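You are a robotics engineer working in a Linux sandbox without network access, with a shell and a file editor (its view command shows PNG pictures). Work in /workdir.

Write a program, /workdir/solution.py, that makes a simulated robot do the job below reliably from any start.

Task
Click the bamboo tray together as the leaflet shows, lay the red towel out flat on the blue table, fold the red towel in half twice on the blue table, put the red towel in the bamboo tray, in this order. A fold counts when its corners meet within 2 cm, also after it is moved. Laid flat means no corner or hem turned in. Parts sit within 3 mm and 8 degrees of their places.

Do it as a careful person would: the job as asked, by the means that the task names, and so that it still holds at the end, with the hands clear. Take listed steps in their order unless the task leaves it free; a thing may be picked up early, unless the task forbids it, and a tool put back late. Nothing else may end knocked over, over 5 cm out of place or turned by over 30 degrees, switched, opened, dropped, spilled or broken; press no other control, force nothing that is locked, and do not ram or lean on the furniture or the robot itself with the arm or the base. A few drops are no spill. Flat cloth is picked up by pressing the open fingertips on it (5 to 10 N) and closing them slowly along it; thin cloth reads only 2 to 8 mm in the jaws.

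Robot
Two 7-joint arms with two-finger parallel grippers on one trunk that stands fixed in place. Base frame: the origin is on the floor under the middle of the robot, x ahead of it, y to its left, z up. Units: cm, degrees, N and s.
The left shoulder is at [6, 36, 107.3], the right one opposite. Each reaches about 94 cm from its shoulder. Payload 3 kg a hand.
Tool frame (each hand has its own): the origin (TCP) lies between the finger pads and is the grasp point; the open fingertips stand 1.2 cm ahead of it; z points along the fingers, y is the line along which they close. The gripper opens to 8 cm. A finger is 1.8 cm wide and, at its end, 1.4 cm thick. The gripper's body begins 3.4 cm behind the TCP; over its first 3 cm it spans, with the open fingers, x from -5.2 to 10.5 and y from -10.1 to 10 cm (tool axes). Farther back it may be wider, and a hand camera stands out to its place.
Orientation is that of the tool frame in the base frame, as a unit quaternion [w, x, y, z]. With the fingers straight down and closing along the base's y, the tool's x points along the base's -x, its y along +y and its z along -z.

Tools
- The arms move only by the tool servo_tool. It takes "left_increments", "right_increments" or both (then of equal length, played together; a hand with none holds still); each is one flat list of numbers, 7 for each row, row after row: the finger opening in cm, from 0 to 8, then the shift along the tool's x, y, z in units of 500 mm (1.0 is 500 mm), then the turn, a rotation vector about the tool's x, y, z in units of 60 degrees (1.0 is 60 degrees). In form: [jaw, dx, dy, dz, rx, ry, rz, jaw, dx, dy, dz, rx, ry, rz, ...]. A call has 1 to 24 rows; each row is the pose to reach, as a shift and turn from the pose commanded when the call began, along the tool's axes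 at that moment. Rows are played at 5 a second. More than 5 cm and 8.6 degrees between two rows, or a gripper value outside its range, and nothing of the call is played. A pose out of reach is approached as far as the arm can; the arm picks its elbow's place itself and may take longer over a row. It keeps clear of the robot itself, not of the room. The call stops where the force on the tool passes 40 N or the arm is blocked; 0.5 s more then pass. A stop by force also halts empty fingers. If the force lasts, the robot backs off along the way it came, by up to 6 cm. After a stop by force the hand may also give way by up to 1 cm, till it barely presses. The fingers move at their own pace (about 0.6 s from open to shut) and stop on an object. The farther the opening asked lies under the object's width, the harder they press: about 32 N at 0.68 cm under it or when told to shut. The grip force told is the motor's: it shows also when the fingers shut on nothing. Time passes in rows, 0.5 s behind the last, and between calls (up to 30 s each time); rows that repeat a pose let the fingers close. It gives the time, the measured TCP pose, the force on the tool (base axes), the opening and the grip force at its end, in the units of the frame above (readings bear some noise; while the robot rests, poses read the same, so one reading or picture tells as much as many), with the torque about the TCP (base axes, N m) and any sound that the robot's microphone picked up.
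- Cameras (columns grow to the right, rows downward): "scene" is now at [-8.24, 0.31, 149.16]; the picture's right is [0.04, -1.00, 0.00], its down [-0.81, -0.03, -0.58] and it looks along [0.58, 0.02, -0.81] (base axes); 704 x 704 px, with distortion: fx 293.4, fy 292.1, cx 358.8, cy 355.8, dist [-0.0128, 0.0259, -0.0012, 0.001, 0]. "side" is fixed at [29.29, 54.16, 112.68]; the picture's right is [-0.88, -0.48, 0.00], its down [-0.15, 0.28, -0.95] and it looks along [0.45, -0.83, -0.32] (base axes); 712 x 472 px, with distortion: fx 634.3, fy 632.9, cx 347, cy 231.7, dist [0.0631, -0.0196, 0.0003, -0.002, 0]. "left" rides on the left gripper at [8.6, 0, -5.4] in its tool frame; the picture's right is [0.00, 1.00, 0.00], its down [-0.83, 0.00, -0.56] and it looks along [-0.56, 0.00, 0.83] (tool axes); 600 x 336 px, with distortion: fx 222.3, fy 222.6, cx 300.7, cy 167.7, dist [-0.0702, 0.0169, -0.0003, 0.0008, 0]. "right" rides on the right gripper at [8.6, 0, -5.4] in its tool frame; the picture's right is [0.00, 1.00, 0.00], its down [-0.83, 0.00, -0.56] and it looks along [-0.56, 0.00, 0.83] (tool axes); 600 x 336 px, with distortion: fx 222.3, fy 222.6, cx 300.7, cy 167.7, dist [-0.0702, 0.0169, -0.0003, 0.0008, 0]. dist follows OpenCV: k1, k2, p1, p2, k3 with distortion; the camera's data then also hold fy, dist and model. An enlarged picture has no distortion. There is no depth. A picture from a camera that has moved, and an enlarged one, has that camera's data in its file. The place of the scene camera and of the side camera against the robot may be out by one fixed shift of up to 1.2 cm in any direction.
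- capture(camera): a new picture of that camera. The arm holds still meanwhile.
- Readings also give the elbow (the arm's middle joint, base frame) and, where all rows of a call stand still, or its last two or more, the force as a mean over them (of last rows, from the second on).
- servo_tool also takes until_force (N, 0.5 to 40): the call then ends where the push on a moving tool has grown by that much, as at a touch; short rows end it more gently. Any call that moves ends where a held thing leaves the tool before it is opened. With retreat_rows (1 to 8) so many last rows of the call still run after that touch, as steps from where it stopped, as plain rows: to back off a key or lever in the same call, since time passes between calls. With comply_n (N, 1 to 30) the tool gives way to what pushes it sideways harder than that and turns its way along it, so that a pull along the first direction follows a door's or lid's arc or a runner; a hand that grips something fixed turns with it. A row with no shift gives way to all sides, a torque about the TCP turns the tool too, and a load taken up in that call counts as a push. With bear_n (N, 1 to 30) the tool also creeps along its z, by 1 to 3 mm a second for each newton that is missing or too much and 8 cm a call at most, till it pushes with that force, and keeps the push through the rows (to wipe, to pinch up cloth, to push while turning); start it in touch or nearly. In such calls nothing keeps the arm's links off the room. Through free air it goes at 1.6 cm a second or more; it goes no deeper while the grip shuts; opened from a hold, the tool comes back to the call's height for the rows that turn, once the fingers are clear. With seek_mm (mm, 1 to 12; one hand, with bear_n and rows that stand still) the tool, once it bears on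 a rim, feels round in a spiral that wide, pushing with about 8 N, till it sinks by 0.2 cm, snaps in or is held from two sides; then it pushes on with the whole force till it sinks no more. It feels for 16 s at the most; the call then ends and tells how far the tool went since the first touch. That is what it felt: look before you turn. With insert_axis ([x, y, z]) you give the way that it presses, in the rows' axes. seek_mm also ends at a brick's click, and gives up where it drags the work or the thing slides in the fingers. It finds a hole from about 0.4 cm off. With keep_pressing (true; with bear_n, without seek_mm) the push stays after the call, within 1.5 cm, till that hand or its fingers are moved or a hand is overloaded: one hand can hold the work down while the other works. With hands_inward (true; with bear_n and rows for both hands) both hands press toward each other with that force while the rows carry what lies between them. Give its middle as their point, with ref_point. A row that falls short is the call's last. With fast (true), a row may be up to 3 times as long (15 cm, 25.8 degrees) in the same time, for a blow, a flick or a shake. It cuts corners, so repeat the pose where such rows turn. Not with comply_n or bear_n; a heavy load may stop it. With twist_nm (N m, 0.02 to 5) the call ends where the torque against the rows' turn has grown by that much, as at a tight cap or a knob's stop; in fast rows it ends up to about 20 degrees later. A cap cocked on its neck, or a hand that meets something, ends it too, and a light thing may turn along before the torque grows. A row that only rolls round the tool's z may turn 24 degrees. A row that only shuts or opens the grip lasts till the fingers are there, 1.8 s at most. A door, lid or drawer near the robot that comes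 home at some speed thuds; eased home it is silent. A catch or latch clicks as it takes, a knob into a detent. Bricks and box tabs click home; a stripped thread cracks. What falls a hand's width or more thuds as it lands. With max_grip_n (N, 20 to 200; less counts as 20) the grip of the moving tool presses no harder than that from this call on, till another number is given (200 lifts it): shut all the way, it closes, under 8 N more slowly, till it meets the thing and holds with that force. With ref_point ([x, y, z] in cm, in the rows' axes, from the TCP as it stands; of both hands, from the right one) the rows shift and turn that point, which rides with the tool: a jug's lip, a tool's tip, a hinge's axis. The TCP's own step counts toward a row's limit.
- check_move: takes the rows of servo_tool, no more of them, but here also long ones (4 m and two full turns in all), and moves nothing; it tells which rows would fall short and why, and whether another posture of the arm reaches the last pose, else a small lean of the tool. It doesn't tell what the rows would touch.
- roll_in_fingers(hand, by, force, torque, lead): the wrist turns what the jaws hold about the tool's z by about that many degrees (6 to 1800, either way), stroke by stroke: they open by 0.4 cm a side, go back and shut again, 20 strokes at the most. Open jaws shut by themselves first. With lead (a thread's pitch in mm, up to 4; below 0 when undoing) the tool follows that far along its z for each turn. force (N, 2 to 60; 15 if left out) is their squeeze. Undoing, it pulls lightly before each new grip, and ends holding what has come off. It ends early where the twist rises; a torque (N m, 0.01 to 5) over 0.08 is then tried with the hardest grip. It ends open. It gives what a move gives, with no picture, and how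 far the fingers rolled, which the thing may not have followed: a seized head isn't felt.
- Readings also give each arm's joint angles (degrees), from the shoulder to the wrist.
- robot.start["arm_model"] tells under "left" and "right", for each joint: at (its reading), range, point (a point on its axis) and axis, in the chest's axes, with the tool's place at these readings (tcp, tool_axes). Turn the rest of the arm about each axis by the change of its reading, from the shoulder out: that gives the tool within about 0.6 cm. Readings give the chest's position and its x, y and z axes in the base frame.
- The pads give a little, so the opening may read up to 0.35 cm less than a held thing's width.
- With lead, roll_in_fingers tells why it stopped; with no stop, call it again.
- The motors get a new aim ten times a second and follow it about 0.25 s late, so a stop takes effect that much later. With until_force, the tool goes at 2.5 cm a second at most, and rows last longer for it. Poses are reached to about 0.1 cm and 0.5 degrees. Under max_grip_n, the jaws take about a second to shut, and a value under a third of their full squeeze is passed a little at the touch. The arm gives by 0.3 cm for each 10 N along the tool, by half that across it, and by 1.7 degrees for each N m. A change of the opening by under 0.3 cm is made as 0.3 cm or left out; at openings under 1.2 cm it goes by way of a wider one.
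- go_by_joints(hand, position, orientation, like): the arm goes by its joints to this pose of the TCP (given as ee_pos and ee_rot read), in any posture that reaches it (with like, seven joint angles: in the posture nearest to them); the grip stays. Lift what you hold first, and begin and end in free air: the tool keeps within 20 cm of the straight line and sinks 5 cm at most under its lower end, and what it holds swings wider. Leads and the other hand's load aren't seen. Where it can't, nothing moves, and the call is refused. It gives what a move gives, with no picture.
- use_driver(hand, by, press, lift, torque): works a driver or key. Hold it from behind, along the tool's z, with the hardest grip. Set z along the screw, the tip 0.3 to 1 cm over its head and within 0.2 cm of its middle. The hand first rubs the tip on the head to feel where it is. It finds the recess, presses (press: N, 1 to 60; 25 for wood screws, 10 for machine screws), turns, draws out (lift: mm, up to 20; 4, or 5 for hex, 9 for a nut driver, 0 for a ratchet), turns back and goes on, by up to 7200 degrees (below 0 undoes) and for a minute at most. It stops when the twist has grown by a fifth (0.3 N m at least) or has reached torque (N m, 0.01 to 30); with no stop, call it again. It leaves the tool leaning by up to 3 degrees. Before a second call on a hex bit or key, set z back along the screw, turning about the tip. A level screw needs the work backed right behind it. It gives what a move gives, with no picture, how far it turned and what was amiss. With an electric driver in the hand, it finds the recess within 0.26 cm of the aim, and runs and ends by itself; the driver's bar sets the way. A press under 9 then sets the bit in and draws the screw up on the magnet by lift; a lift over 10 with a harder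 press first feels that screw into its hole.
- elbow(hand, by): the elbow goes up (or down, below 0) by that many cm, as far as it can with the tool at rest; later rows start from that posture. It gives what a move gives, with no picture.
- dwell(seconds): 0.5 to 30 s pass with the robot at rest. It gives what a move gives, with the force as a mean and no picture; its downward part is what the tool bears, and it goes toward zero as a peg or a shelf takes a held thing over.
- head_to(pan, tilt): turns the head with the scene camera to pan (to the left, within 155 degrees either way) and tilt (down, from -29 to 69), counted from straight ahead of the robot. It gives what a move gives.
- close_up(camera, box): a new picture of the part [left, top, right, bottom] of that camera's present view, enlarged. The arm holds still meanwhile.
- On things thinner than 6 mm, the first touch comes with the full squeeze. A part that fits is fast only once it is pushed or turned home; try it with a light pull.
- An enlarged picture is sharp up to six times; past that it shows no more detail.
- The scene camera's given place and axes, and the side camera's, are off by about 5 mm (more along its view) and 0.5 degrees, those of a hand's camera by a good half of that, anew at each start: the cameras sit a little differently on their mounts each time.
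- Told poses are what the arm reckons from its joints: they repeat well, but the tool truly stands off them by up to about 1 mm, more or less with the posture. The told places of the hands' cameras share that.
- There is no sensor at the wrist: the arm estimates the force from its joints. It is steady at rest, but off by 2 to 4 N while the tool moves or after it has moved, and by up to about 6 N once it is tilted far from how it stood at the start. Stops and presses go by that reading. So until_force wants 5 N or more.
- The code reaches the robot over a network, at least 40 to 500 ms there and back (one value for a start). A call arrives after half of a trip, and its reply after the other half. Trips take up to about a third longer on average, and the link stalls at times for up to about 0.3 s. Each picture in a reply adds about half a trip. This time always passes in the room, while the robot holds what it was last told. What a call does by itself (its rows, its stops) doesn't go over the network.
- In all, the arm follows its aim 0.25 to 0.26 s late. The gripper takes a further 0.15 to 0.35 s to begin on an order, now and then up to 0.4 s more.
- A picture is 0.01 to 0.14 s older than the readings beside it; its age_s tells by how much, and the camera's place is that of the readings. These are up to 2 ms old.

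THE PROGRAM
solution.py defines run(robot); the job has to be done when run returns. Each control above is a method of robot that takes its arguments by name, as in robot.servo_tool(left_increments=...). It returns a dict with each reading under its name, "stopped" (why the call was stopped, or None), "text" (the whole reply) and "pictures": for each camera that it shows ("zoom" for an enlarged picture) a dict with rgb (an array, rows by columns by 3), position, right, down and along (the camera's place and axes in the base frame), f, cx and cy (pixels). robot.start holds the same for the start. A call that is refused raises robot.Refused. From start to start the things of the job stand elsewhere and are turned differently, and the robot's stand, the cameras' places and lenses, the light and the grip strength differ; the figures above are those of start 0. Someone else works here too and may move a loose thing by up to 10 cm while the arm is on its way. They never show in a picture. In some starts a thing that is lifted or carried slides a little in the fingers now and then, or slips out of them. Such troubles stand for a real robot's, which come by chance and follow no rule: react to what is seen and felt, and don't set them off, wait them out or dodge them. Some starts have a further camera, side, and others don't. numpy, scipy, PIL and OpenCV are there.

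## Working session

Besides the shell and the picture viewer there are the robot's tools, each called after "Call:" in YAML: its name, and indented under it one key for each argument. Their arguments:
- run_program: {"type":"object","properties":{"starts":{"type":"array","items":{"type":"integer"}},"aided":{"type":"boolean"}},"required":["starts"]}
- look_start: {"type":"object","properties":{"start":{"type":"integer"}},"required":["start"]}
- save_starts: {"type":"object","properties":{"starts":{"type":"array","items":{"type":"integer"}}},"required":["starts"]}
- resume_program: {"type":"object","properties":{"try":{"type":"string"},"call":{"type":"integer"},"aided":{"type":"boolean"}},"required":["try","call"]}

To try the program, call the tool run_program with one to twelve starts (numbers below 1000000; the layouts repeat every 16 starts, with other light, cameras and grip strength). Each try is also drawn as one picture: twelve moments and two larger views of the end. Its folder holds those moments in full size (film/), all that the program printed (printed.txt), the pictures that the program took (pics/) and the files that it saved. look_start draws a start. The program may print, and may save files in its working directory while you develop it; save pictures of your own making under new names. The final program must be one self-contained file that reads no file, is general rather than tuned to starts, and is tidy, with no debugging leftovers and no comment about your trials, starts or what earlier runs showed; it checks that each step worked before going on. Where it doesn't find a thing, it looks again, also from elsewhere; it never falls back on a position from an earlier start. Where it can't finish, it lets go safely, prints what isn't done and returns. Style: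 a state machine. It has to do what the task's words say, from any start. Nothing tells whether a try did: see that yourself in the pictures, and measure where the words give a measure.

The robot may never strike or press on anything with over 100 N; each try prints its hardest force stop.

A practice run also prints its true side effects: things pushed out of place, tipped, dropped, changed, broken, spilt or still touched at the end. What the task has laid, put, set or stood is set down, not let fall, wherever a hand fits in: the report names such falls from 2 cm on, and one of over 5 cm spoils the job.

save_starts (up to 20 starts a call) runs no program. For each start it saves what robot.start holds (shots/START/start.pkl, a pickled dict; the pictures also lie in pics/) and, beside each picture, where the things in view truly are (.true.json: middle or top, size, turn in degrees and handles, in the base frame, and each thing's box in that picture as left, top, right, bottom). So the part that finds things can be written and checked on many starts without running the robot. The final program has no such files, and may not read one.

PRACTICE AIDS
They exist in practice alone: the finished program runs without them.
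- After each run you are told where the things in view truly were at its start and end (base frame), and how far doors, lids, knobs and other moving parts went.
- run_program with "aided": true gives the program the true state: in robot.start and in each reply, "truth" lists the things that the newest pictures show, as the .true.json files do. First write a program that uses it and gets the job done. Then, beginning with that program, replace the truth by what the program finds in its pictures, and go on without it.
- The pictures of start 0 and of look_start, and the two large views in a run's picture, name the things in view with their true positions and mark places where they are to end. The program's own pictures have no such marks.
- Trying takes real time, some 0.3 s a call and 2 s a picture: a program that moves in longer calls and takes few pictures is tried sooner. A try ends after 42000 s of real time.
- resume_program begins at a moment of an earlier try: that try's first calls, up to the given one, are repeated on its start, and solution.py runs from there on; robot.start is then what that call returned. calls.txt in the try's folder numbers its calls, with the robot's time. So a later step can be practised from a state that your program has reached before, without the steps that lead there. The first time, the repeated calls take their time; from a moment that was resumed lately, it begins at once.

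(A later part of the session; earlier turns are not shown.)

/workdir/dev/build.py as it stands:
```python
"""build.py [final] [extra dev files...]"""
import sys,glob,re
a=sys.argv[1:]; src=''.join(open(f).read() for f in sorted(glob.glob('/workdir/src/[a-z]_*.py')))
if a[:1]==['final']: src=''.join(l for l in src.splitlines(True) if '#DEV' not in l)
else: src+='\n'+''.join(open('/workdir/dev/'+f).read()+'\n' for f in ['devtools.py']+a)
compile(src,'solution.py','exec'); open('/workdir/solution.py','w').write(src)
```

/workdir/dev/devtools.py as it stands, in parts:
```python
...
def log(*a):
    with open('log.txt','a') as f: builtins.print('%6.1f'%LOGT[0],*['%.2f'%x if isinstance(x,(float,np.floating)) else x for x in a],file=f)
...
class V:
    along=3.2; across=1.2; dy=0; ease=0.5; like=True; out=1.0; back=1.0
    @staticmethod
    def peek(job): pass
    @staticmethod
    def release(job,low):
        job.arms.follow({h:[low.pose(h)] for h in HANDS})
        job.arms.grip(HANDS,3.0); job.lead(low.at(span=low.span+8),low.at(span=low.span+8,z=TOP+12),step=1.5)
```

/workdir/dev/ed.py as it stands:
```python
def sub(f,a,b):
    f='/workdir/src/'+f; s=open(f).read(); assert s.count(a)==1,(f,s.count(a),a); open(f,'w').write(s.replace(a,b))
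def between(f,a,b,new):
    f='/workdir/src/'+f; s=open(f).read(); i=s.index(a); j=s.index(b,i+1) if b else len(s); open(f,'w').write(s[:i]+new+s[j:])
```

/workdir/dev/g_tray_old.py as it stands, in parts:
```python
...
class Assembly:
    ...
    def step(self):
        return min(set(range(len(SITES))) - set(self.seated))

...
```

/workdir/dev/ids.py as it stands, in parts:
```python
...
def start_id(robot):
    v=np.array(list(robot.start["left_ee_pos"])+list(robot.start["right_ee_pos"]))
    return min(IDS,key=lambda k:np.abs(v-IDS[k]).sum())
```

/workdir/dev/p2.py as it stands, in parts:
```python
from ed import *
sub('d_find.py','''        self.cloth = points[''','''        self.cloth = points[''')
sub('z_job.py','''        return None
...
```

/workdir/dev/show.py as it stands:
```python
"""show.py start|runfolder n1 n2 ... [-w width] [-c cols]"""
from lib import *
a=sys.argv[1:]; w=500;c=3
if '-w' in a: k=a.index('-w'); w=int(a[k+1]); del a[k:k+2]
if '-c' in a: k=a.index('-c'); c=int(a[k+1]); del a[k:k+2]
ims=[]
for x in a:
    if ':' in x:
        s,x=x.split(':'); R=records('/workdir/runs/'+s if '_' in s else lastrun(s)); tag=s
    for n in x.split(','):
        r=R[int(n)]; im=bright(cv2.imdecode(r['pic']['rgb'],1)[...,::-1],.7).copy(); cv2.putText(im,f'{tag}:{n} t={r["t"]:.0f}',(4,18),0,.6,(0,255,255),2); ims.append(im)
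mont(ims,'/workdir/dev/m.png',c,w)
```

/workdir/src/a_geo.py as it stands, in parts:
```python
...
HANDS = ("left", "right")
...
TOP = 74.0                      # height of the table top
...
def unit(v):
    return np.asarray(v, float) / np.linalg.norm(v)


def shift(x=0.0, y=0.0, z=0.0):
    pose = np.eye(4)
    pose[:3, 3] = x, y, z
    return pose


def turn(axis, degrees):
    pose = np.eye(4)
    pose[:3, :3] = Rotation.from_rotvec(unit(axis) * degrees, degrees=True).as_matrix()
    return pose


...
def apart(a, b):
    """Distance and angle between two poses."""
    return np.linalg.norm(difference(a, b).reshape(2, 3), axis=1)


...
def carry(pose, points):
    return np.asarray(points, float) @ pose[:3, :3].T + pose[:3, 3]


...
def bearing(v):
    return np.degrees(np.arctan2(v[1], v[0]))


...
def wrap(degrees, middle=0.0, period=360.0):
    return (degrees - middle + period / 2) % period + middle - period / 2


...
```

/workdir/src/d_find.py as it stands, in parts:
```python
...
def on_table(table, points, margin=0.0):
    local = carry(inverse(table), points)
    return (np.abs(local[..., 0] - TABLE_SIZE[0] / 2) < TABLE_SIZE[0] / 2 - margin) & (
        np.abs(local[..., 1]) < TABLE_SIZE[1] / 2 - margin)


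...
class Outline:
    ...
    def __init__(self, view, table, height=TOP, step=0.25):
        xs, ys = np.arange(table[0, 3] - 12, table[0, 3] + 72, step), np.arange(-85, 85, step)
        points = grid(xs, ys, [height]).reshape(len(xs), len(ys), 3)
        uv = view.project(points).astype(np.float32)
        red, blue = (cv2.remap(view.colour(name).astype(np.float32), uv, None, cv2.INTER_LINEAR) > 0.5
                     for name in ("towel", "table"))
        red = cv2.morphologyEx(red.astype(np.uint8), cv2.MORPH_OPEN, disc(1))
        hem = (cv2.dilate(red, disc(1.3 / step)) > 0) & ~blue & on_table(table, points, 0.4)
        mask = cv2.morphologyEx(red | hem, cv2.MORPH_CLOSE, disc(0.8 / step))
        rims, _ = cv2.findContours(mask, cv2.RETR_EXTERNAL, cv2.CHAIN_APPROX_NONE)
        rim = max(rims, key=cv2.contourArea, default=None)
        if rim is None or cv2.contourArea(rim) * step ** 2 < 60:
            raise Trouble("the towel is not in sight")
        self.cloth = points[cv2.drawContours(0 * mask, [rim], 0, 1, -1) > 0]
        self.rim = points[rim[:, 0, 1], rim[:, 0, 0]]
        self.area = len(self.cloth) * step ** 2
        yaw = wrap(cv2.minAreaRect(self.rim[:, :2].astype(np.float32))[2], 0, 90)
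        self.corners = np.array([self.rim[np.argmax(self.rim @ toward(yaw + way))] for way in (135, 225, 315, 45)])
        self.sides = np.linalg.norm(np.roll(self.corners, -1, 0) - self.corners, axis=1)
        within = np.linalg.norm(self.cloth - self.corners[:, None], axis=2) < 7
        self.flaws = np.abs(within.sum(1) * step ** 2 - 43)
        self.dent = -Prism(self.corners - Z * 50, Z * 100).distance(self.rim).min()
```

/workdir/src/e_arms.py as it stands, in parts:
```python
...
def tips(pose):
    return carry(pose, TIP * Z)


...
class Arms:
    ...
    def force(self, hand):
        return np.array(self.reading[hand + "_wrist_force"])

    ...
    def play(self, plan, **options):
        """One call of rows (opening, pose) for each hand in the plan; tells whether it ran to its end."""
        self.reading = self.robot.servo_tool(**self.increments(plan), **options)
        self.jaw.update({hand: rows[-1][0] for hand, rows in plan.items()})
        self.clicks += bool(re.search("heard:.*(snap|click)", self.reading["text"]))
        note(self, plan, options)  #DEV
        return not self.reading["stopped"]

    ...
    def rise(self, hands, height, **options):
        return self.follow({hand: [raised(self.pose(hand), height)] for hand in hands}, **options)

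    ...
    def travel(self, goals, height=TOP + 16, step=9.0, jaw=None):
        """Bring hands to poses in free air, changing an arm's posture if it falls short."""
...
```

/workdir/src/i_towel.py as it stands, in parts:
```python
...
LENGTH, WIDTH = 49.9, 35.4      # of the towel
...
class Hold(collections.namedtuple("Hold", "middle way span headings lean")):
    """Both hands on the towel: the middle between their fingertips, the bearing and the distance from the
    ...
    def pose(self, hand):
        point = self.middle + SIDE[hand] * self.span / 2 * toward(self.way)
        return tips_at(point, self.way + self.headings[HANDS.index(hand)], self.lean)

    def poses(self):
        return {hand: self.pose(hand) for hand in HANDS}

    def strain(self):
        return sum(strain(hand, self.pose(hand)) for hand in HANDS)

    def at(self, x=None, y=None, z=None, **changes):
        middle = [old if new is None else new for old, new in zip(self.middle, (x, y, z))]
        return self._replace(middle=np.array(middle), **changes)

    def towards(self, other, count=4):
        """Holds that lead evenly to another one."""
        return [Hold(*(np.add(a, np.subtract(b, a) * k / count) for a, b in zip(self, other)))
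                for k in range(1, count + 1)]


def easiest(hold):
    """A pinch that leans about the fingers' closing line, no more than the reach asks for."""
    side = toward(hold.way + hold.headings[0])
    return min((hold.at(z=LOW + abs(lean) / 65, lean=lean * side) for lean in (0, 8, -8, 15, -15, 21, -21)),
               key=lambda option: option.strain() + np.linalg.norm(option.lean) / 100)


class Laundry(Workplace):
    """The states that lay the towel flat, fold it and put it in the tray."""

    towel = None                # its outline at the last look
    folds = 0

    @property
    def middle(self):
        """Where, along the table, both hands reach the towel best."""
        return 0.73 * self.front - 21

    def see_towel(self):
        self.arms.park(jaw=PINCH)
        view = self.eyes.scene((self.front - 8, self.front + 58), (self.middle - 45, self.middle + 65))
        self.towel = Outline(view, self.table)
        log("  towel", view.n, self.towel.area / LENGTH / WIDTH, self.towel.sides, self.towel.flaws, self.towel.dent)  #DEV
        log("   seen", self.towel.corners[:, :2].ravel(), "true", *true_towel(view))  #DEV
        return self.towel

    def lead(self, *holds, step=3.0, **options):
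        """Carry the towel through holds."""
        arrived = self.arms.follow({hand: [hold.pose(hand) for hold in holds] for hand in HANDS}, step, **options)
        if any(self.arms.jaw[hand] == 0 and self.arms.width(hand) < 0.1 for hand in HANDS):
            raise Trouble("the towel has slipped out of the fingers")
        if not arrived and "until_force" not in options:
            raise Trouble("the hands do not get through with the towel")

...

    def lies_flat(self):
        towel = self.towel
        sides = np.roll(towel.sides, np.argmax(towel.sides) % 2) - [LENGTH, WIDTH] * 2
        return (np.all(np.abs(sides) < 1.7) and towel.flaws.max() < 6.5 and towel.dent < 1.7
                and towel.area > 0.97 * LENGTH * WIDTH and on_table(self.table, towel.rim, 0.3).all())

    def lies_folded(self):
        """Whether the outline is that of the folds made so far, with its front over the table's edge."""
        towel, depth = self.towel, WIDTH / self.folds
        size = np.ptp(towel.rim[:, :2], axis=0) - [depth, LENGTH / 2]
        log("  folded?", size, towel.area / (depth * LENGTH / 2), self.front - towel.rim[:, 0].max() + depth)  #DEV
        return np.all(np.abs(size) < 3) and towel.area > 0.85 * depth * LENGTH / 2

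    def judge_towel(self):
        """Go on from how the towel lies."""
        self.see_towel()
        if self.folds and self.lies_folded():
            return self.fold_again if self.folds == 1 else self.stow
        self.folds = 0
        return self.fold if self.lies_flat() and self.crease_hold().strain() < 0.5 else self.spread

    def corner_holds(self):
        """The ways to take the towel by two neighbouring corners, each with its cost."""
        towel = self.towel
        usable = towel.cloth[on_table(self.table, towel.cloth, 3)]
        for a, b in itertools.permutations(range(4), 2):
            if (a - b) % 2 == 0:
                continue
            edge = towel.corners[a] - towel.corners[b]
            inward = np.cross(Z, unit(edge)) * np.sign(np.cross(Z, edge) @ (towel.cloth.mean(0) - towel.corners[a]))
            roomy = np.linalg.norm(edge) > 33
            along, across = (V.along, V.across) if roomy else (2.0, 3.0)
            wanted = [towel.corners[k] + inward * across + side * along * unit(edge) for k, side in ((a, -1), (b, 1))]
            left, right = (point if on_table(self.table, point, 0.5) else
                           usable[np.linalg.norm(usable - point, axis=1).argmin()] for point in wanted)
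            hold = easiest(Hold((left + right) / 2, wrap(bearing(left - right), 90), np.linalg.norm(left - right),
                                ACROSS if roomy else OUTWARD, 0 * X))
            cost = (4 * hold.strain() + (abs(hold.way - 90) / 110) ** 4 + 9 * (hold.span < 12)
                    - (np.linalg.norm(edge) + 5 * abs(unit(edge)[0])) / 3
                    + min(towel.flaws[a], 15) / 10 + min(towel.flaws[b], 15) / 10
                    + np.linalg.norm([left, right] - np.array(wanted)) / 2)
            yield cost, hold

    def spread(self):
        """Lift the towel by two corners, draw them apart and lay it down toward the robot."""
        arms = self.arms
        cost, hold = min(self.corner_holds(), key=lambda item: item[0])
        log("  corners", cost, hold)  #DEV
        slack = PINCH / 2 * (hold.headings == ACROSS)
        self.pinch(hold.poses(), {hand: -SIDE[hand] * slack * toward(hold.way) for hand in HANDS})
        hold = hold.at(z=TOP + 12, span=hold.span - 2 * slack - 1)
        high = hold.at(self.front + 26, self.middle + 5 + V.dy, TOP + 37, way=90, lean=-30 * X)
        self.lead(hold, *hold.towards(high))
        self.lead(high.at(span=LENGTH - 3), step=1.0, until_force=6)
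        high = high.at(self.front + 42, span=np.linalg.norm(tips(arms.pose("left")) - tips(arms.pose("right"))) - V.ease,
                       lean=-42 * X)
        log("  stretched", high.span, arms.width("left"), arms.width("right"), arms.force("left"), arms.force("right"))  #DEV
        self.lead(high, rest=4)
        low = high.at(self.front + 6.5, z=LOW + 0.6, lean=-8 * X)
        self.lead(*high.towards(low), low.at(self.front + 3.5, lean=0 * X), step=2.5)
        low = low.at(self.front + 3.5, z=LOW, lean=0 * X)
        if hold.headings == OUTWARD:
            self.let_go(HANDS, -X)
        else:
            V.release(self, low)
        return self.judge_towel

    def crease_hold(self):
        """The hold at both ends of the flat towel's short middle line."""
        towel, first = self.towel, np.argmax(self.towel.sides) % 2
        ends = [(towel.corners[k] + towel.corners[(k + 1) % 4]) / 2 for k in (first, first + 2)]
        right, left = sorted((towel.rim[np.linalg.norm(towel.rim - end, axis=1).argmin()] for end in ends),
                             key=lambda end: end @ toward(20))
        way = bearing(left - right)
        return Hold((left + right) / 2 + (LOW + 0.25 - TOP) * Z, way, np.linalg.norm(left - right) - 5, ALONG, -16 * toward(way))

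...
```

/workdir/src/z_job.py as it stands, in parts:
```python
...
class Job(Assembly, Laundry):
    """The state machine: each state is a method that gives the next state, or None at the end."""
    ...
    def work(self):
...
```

Call:
run_program:
  starts: [2]
  aided: true

```text
start 2: the program ran to its end; ended at 107 s after 44 calls; force stops 1, the hardest at 48 N; side effects: none; picture: runs/019_start2/film.png
truly, at the start (base frame, cm): bamboo tray middle [66.9, -37.5, 75.7], turned 35.0 degrees; back board middle [64.8, -7.1, 76.6], turned -109.0 degrees; name block middle [71.9, -3.6, 76.2], turned -118.0 degrees; black side rail middle [50.4, -4.5, 74.8], turned 86.0 degrees; black side rail middle [49.9, -11.4, 74.8], turned 86.0 degrees; red towel middle [63.8, 24.8, 74.1], its own corners [[45.8, -0.7, 74.1], [81.2, -0.6, 74.1], [81.4, 49.2, 74.1], [45.9, 49.3, 74.1]], 100% lying open; blue table top [76.5, 0.0, 74.0], turned -90.0 degrees; bamboo tray top [66.9, -37.5, 74.6], turned 35.0 degrees; leaflet middle [100.6, -0.8, 87.3], turned -90.0 degrees
truly, at the end (base frame, cm): bamboo tray middle [66.9, -37.5, 75.7], turned 35.0 degrees; back board middle [64.8, -7.1, 76.6], turned -108.0 degrees; name block middle [68.8, -2.8, 76.1], turned -78.0 degrees; black side rail middle [50.4, -4.5, 74.8], turned 86.0 degrees; black side rail middle [49.9, -11.4, 74.8], turned 86.0 degrees; red towel middle [58.5, 25.2, 74.4], its own corners [[45.5, 5.3, 74.1], [75.9, 1.6, 74.2], [73.6, 50.8, 74.1], [40.5, 47.4, 74.1]], 90% lying open; blue table top [76.5, 0.0, 74.0], turned -90.0 degrees; bamboo tray top [66.9, -37.5, 74.6], turned 35.0 degrees
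```

```bash
cd /workdir/runs && cut -c1-260 $(ls -d *_start2 | tail -1)/log.txt
```

```text
   0.0 start 2 r_wipe 3.20 1.20
   2.6 table 1.33 [40.93 -1.98 74.  ] tray 1.65
  25.7   tray in view 2 1.69 [ 1.69  0.19 -0.62] err [ 0.18  0.25 -0.07] yaw -0.1 tilt 0/0.0
  25.7 calibrated [ 0.11  0.19  0.03 -0.09 -0.06 -0.14] [0.94 0.94 0.88 0.96] err [ 0.06 -0.   -0.07] yaw 0.0 tilt 0/0.0
  31.2   elbow right [-4.08, -23.5, 135.71] [-43.0, -43.3, 15.5, 154.8, 11.2, 68.1, -35.9]
  32.8      ! joints [] [] [('left', [35.02, 49.98, 108.01], [-10, -43, -14, 155, -10, 68, -17]), ('right', [35.0, -50.06, 107.93], [-27, -42, 1, 156, 1, 66, -26])]
  32.8 scene [-0.9   0.21 -0.58 -0.02 -0.18  0.56] [0.92 0.85] [40.45  0.13 74.  ]
  32.8   towel 7 1.03 [49.76 35.25 49.75 34.5 ] [3.5  0.56 2.75 3.62] 1.11
  32.8    seen [46.95 49.5  45.95 -0.25 81.2  -0.5  81.45 49.25] true [45.8, -0.7, 74.1, 81.2, -0.6, 74.1, 81.4, 49.2, 74.1, 45.9, 49.3, 74.1] 74.20 1.00
  32.8   corners -16.21 Hold(middle=array([47.65, 24.6 , 74.7 ]), way=np.float64(88.84848110603627), span=np.float64(43.360049236310054), headings=(90, 90), lean=array([-0.,  0.,  0.]))
  46.5   pinch [('left', array([48.1, 44. , 74.2]), 0.23), ('right', array([47.4 ,  5.28, 74.22]), 0.23)]
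  52.5   stretched 39.49 0.23 0.23 [-1.7 -1.3  1.2] [ 1.9  1.3 -3.4]
  69.4   towel 8 0.95 [46.27 33.5  49.03 33.36] [0.25 1.44 0.62 3.69] 1.25
  69.4    seen [41.2  49.   42.7   2.75 76.2   2.75 74.45 51.75] true [42.3, 2.5, 74.1, 75.8, 2.2, 74.2, 74.4, 51.7, 74.1, 39.9, 48.7, 74.1] 76.40 0.95
  69.4 FLAT False
  69.4   corners -15.31 Hold(middle=array([43.14, 25.91, 74.7 ]), way=np.float64(91.85759037032028), span=np.float64(39.874317931224006), headings=(90, 90), lean=array([-0., -0.,  0.]))
  83.2   pinch [('left', array([42.5 , 43.58, 74.24]), 0.23), ('right', array([43.71,  8.35, 74.36]), 0.59)]
  89.2   stretched 35.90 0.23 0.23 [-0.3  1.7  1.8] [ 0.4  0.1 -2.7]
 106.3   towel 9 0.90 [44.62 31.77 49.31 32.72] [1.   0.31 0.44 2.5 ] 2.02
 106.3    seen [41.2  47.25 44.45  2.75 76.2   1.75 73.7  51.  ] true [45.5, 5.3, 74.1, 75.9, 1.6, 74.2, 73.6, 50.8, 74.1, 40.5, 47.4, 74.1] 77.10 0.90
 106.3 FLAT False
 106.3 END real 557.64 cpu 5.32
```

```bash
cd /workdir/dev && python3 show.py 2:8,9 -w 700 -c 2
```

```text
(no output)
```

View /workdir/dev/m.png

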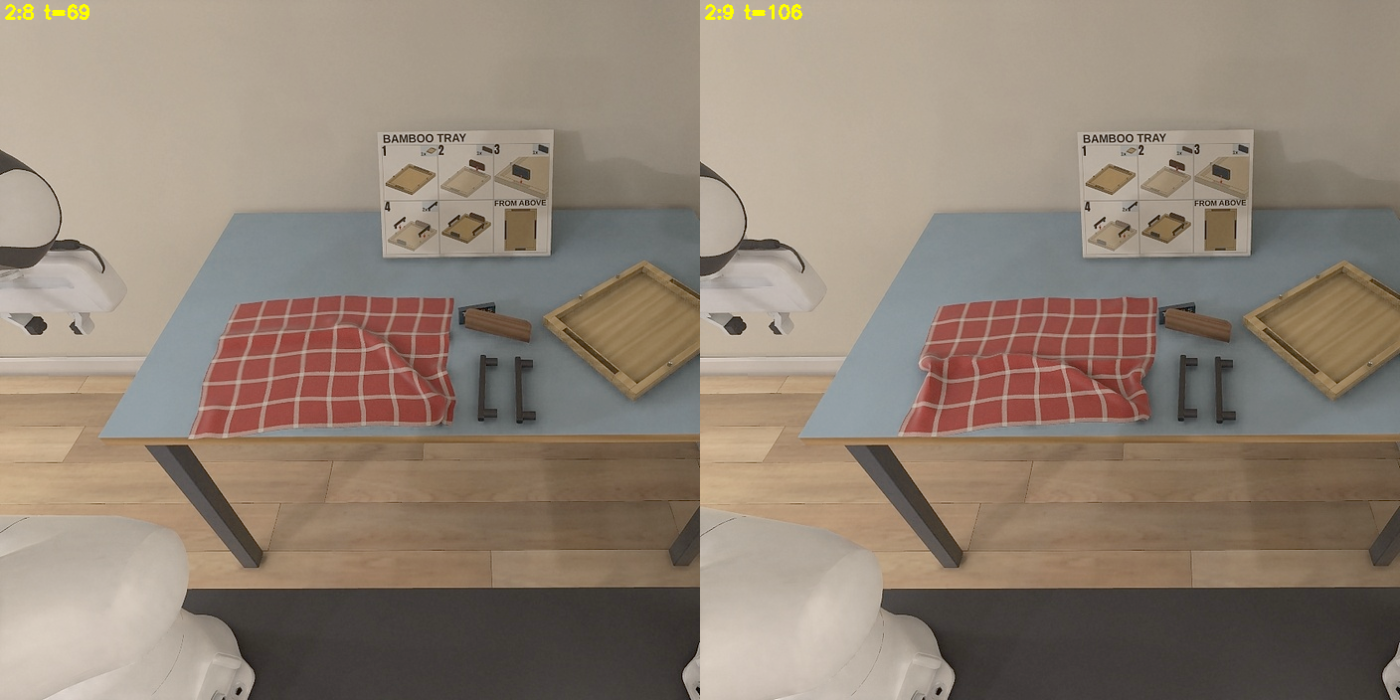

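View /workdir/runs/019_start2/film.png

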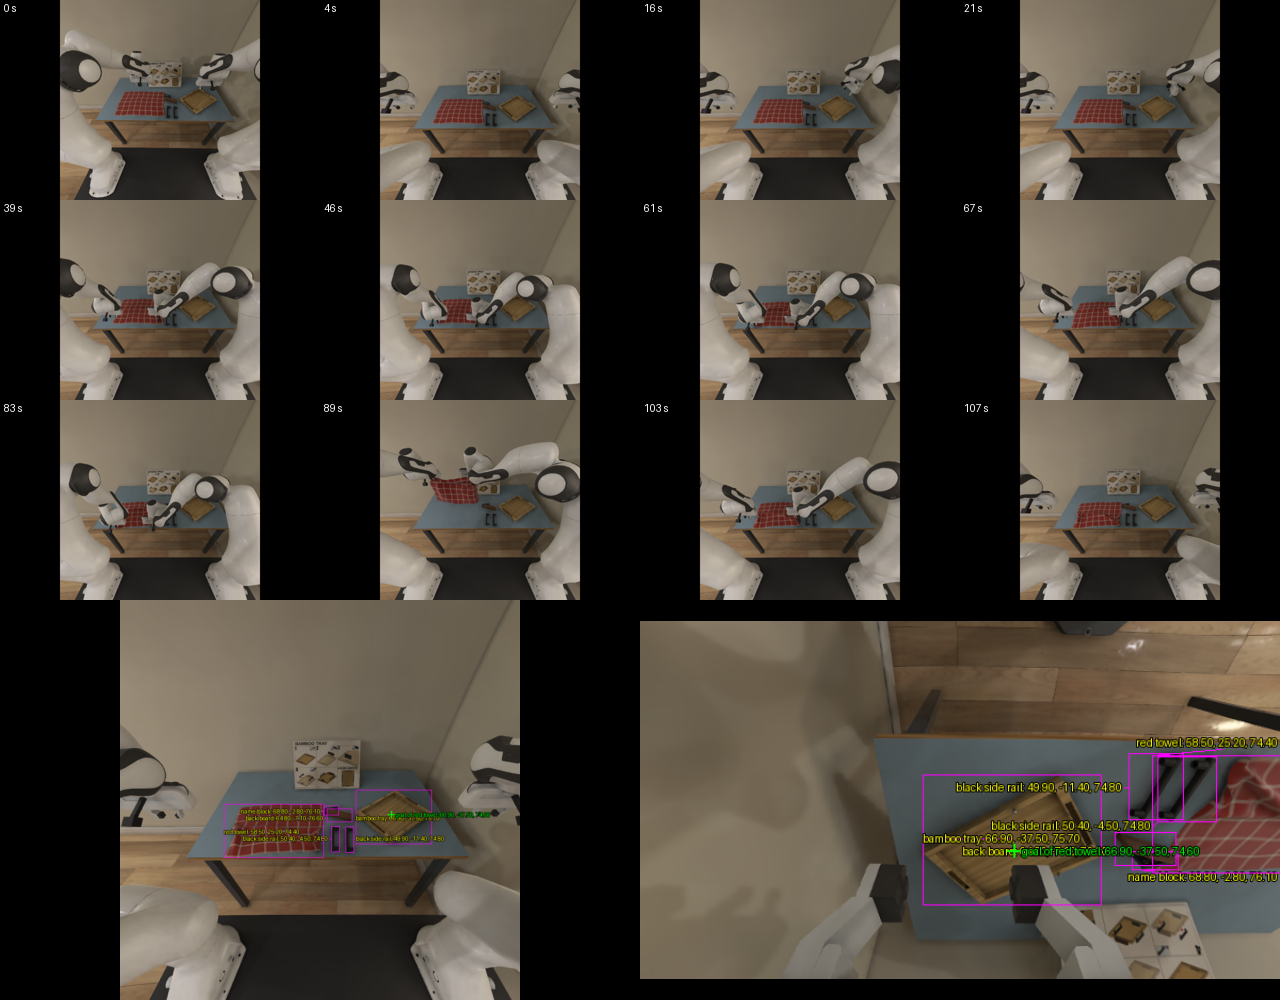

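```bash
cd /workdir/dev && cat > p3.py <<'E'
from ed import *
between('i_towel.py','    def lies_flat(self):','    def lies_folded(self):','''    def lies_open(self):
        """Whether all four corners show, with no more than wrinkles between them."""
        towel = self.towel
        sides = np.roll(towel.sides, towel.first) - [LENGTH, WIDTH] * 2
        seen = on_table(self.table, towel.corners, 0.8)
        return (np.all((sides < 2.5) & (sides > -6)) and towel.flaws[seen].max(initial=0) < 6.5
                and towel.area > 0.87 * LENGTH * WIDTH)

''')
between('i_towel.py','        self.folds = 0\n        return self.fold if','    def spread(self):','''        self.folds = 0
        if not self.lies_open():
            return self.spread
        if not on_table(self.table, self.towel.rim, 0.4).all() or self.crease_hold().strain() > 0.3:
            return self.drag
        slack = max(slack for slack, _ in self.lines())
        log("  slack", np.array([slack for slack, _ in self.lines()]), self.tugs)  #DEV
        if slack < 0.9 + 0.1 * self.tugs and self.towel.dent < 1.8:
            return self.fold
        return self.smooth if self.tugs < 8 else self.spread

    def holds_at(self, points, headings):
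        """Both ways to share two points of the cloth between the hands, each with its cost."""
        usable = self.towel.cloth[on_table(self.table, self.towel.cloth, 2)]
        near = [point if on_table(self.table, point, 0.5) else usable[np.linalg.norm(usable - point, axis=1).argmin()]
                for point in points]
        for left, right in (near, near[::-1]):
            hold = easiest(Hold((left + right) / 2, wrap(bearing(left - right), 90), np.linalg.norm(left - right),
                                headings, 0 * X))
            yield (4 * hold.strain() + (abs(hold.way - 90) / 105) ** 6 + 9 * (hold.span < 12)
                   + np.linalg.norm(np.subtract(near, points)) / 2), hold

    def corner_points(self, side, along, across):
        """Points just inside both corners of a side."""
        a, b = self.towel.corners[[side, (side + 1) % 4]]
        edge = unit(b - a)
        return [a + along * edge + across * np.cross(Z, edge), b - along * edge + across * np.cross(Z, edge)]

    def lines(self):
        """Lines along and across the open towel: how much is lost in wrinkles, and two points near the ends."""
        towel = self.towel
        for k, size in enumerate((LENGTH, WIDTH)):
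            a, b, c, d = np.roll(towel.corners, -towel.first - k, 0)
            for share in (2.5 / (LENGTH + WIDTH - size), 0.5, 1 - 2.5 / (LENGTH + WIDTH - size)):
                start, way = a + (d - a) * share, unit(b + (c - b) * share - a - (d - a) * share)
                along = (towel.cloth - start)[np.abs((towel.cloth - start) @ np.cross(Z, way)) < 0.6] @ way
                yield size - np.ptp(along), [start + (along.min() + 2.2) * way, start + (along.max() - 2.2) * way]

    def tug(self, hold, goal):
        """Press the fingertips on the cloth and slide it along with them."""
        arms = self.arms
        arms.travel(hold.at(z=TOP + 7).poses(), jaw=1.3)
        self.lead(hold)
        arms.play({hand: [(1.3, arms.pose(hand))] * 3 for hand in HANDS}, bear_n=V.press)
        z = np.mean([tips(arms.pose(hand))[2] for hand in HANDS])
        steps = int(np.clip(max(apart(hold.pose(hand), goal.pose(hand)) @ [0.7, 0.15] for hand in HANDS) + 3, 4, 24))
        holds = hold.at(z=z).towards(goal.at(z=z), steps)
        arms.play({hand: [(1.3, step.pose(hand)) for step in holds] for hand in HANDS}, bear_n=V.press)
        log("  tugged", z, [(tips(arms.pose(h)), arms.force(h)) for h in HANDS])  #DEV
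        arms.rise(HANDS, 8)

    def smooth(self):
        """Pull the wrinkles out of the line that has most of them."""
        options = [(cost - slack, hold, slack) for slack, points in self.lines()
                   for headings in (ACROSS, OUTWARD) for cost, hold in self.holds_at(points, headings)]
        _, hold, slack = min(options, key=lambda item: item[0])
        log("  smooth", slack, hold)  #DEV
        self.tugs += 1
        self.tug(hold, hold.at(span=hold.span + slack + 0.8))
        return self.judge_towel

    def drag(self):
        """Draw the open towel, by the side that leads, toward where it is folded."""
        towel, target = self.towel, np.array([self.front + 20.5, self.middle + 6, TOP])
        middle, edges = towel.corners.mean(0), np.roll(towel.corners, -1, 0) - towel.corners
        side = np.argmin(np.cross(Z, edges / towel.sides[:, None]) @ (target - middle))
        swing = wrap(90 - bearing(edges[towel.first] - edges[towel.first + 2]), 0, 180)
        options = []
        for headings in (ACROSS, OUTWARD):
            for cost, hold in self.holds_at(self.corner_points(side, 2.5, 2.2), headings):
                goal = hold.at(*carry(shift(*target) @ turn(Z, swing), hold.middle - middle), way=hold.way + swing)
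                goal = easiest(goal.at(span=hold.span + 0.5))
                options.append((cost + 4 * goal.strain(), hold, goal))
        cost, hold, goal = min(options, key=lambda item: item[0])
        log("  drag", cost, hold, goal)  #DEV
        if cost > 8:
            return self.spread
        self.tug(hold, goal)
        return self.judge_towel

    def corner_hold(self):
        """The best hold for lifting the towel: a long side, within reach, whose corners lie clean."""
        towel, options = self.towel, []
        for side, length in enumerate(towel.sides):
            ends = [side, (side + 1) % 4]
            merit = (length + 5 * abs(unit(np.diff(towel.corners[ends], axis=0)[0])[0])) / 3 - np.minimum(towel.flaws[ends], 15).sum() / 10
            inset, headings = ((V.along, V.across), V.headings) if length > 33 else ((2.0, 3.0), OUTWARD)
            options += [(cost - merit, hold) for cost, hold in self.holds_at(self.corner_points(side, *inset), headings)]
        log("  corners", np.array([cost for cost, _ in options]))  #DEV
        return min(options, key=lambda item: item[0])[1]

''')
sub('i_towel.py','''        cost, hold = min(self.corner_holds(), key=lambda item: item[0])
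        log("  corners", cost, hold)  #DEV
''','''        hold, self.tugs = self.corner_hold(), 0
        log("  hold", hold)  #DEV
''')
sub('i_towel.py','step=1.0, until_force=6)','step=0.25, until_force=5)')
sub('i_towel.py','''self.front + 6.5, z''','''self.front + 8.5, z''')
sub('i_towel.py','''low.at(self.front + 3.5, lean=0 * X), step=2.5)
        low = low.at(self.front + 3.5,''','''low.at(self.front + 5.5, lean=0 * X), step=2.5)
        low = low.at(self.front + 5.5,''')
sub('i_towel.py','''    folds = 0

''','''    folds = 0
    tugs = 0                    # how often it was smoothed since it was laid down

''')
sub('i_towel.py','''        towel, first = self.towel, np.argmax(self.towel.sides) % 2
''','''        towel, first = self.towel, self.towel.first
''')
sub('i_towel.py','''    def towards(self''','''    def __repr__(s): return "Hold(%s way %.0f span %.1f %s lean %s)" % (s.middle, s.way, s.span, s.headings, s.lean[:2])  #DEV
    def towards(self''')
sub('i_towel.py','''(self.middle - 45, self.middle + 65))''','''(self.middle - 34, self.middle + 58))''')
sub('d_find.py','''        within = ''','''        self.first = int(self.sides[1::2].sum() > self.sides[::2].sum())        # the first long side
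        within = ''')
E
python3 p3.py; sed -i 's/along=3.2; across=1.2; dy=0;/along=3.2; across=1.2; headings=(90,90); press=6; dy=0;/' devtools.py
cat > x2.py <<'E'
def run(robot):
    import time
    t=time.time(); i=start_id(robot)
    job=Job(robot); job.seated=[0,1,2,3]
    Laundry.middle=property(lambda s:0.73*s.front-21+9)
    job.clear_table=job.judge_towel; job.bring_tray=lambda y: 1/0
    try: job.work()
    except Exception as e: log(traceback.format_exc()[-700:])
    log('END real',time.time()-t,'cpu',time.process_time())
E
cd .. && python3 dev/build.py ids.py x2.py
```

```text
(no output)
```

Call:
run_program:
  starts: [15,2]
  aided: true

```text
start 15: the program ran to its end; ended at 147 s after 69 calls; force stops 0; side effects: none; picture: runs/020_start15/film.png
truly, at the start (base frame, cm): bamboo tray middle [67.3, -50.5, 75.7], turned -105.0 degrees; back board middle [76.5, -15.5, 76.6], turned -115.0 degrees; name block middle [62.4, -28.2, 76.1], turned 123.0 degrees; black side rail middle [52.8, -10.2, 74.8], turned 79.0 degrees; black side rail middle [48.9, -25.7, 74.8], turned 131.0 degrees; red towel middle [64.0, 5.0, 75.9], its own corners [[54.7, 15.1, 76.2], [56.1, -4.6, 74.1], [75.0, -2.3, 74.5], [75.1, 11.8, 74.1]], 23% lying open; blue table top [76.5, -15.0, 74.0], turned -90.0 degrees; bamboo tray top [67.3, -50.5, 74.6], turned -105.0 degrees; leaflet middle [97.0, -10.9, 87.3], turned -89.0 degrees
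truly, at the end (base frame, cm): bamboo tray middle [67.3, -50.5, 75.7], turned -105.0 degrees; back board middle [76.5, -15.5, 76.6], turned -115.0 degrees; name block middle [62.4, -28.2, 76.1], turned 123.0 degrees; black side rail middle [52.8, -10.2, 74.8], turned 79.0 degrees; black side rail middle [48.9, -25.7, 74.8], turned 131.0 degrees; red towel middle [64.0, 5.0, 75.9], its own corners [[54.7, 15.1, 76.2], [56.1, -4.6, 74.1], [75.0, -2.3, 74.5], [75.1, 11.8, 74.1]], 23% lying open; blue table top [76.5, -15.0, 74.0], turned -90.0 degrees; bamboo tray top [67.3, -50.5, 74.6], turned -105.0 degrees
spread: a hand was stopped on its way: stopped in row 12 (left hand): the arm was blocked (arm near the other arm); the commanded pose is now the measured one
spread: a hand was stopped on its way: stopped in row 12 (left hand): the arm was blocked (arm near the other arm); the commanded pose is now the measured one
spread: a hand was stopped on its way: stopped in row 12 (left hand): the arm was blocked (arm near the other arm); the commanded pose is now the measured one
spread: a hand was stopped on its way: stopped in row 12 (left hand): the arm was blocked (arm near the other arm); the commanded pose is now the measured one
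spread: a hand was stopped on its way: stopped in row 12 (left hand): the arm was blocked (arm near the other arm); the commanded pose is now the measured one
spread: a hand was stopped on its way: stopped in row 12 (left hand): the arm was blocked (arm near the other arm); the commanded pose is now the measured one
spread: the left hand does not reach its goal
spread: the left hand does not reach its goal

start 2: the program ran to its end; ended at 394 s after 138 calls; force stops 1, the hardest at 47 N; side effects: red towel is still touched; picture: runs/020_start2/film.png
truly, at the start (base frame, cm): bamboo tray middle [66.9, -37.5, 75.7], turned 35.0 degrees; back board middle [64.8, -7.1, 76.6], turned -109.0 degrees; name block middle [71.9, -3.6, 76.2], turned -118.0 degrees; black side rail middle [50.4, -4.5, 74.8], turned 86.0 degrees; black side rail middle [49.9, -11.4, 74.8], turned 86.0 degrees; red towel middle [63.8, 24.8, 74.1], its own corners [[45.8, -0.7, 74.1], [81.2, -0.6, 74.1], [81.4, 49.2, 74.1], [45.9, 49.3, 74.1]], 100% lying open; blue table top [76.5, 0.0, 74.0], turned -90.0 degrees; bamboo tray top [66.9, -37.5, 74.6], turned 35.0 degrees; leaflet middle [100.6, -0.8, 87.3], turned -90.0 degrees
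truly, at the end (base frame, cm): bamboo tray middle [66.9, -37.5, 75.7], turned 35.0 degrees; back board middle [64.8, -7.1, 76.6], turned -109.0 degrees; name block middle [72.1, -6.4, 76.1], turned -115.0 degrees; black side rail middle [50.4, -4.9, 74.8], turned 90.0 degrees; black side rail middle [49.9, -11.4, 74.8], turned 86.0 degrees; red towel middle [52.8, 19.1, 77.0], its own corners [[54.2, 7.4, 74.1], [43.9, 12.1, 86.2], [45.6, 44.8, 74.1], [74.7, 35.1, 74.3]], 64% lying open; blue table top [76.5, 0.0, 74.0], turned -90.0 degrees; bamboo tray top [66.9, -37.5, 74.6], turned 35.0 degrees
```

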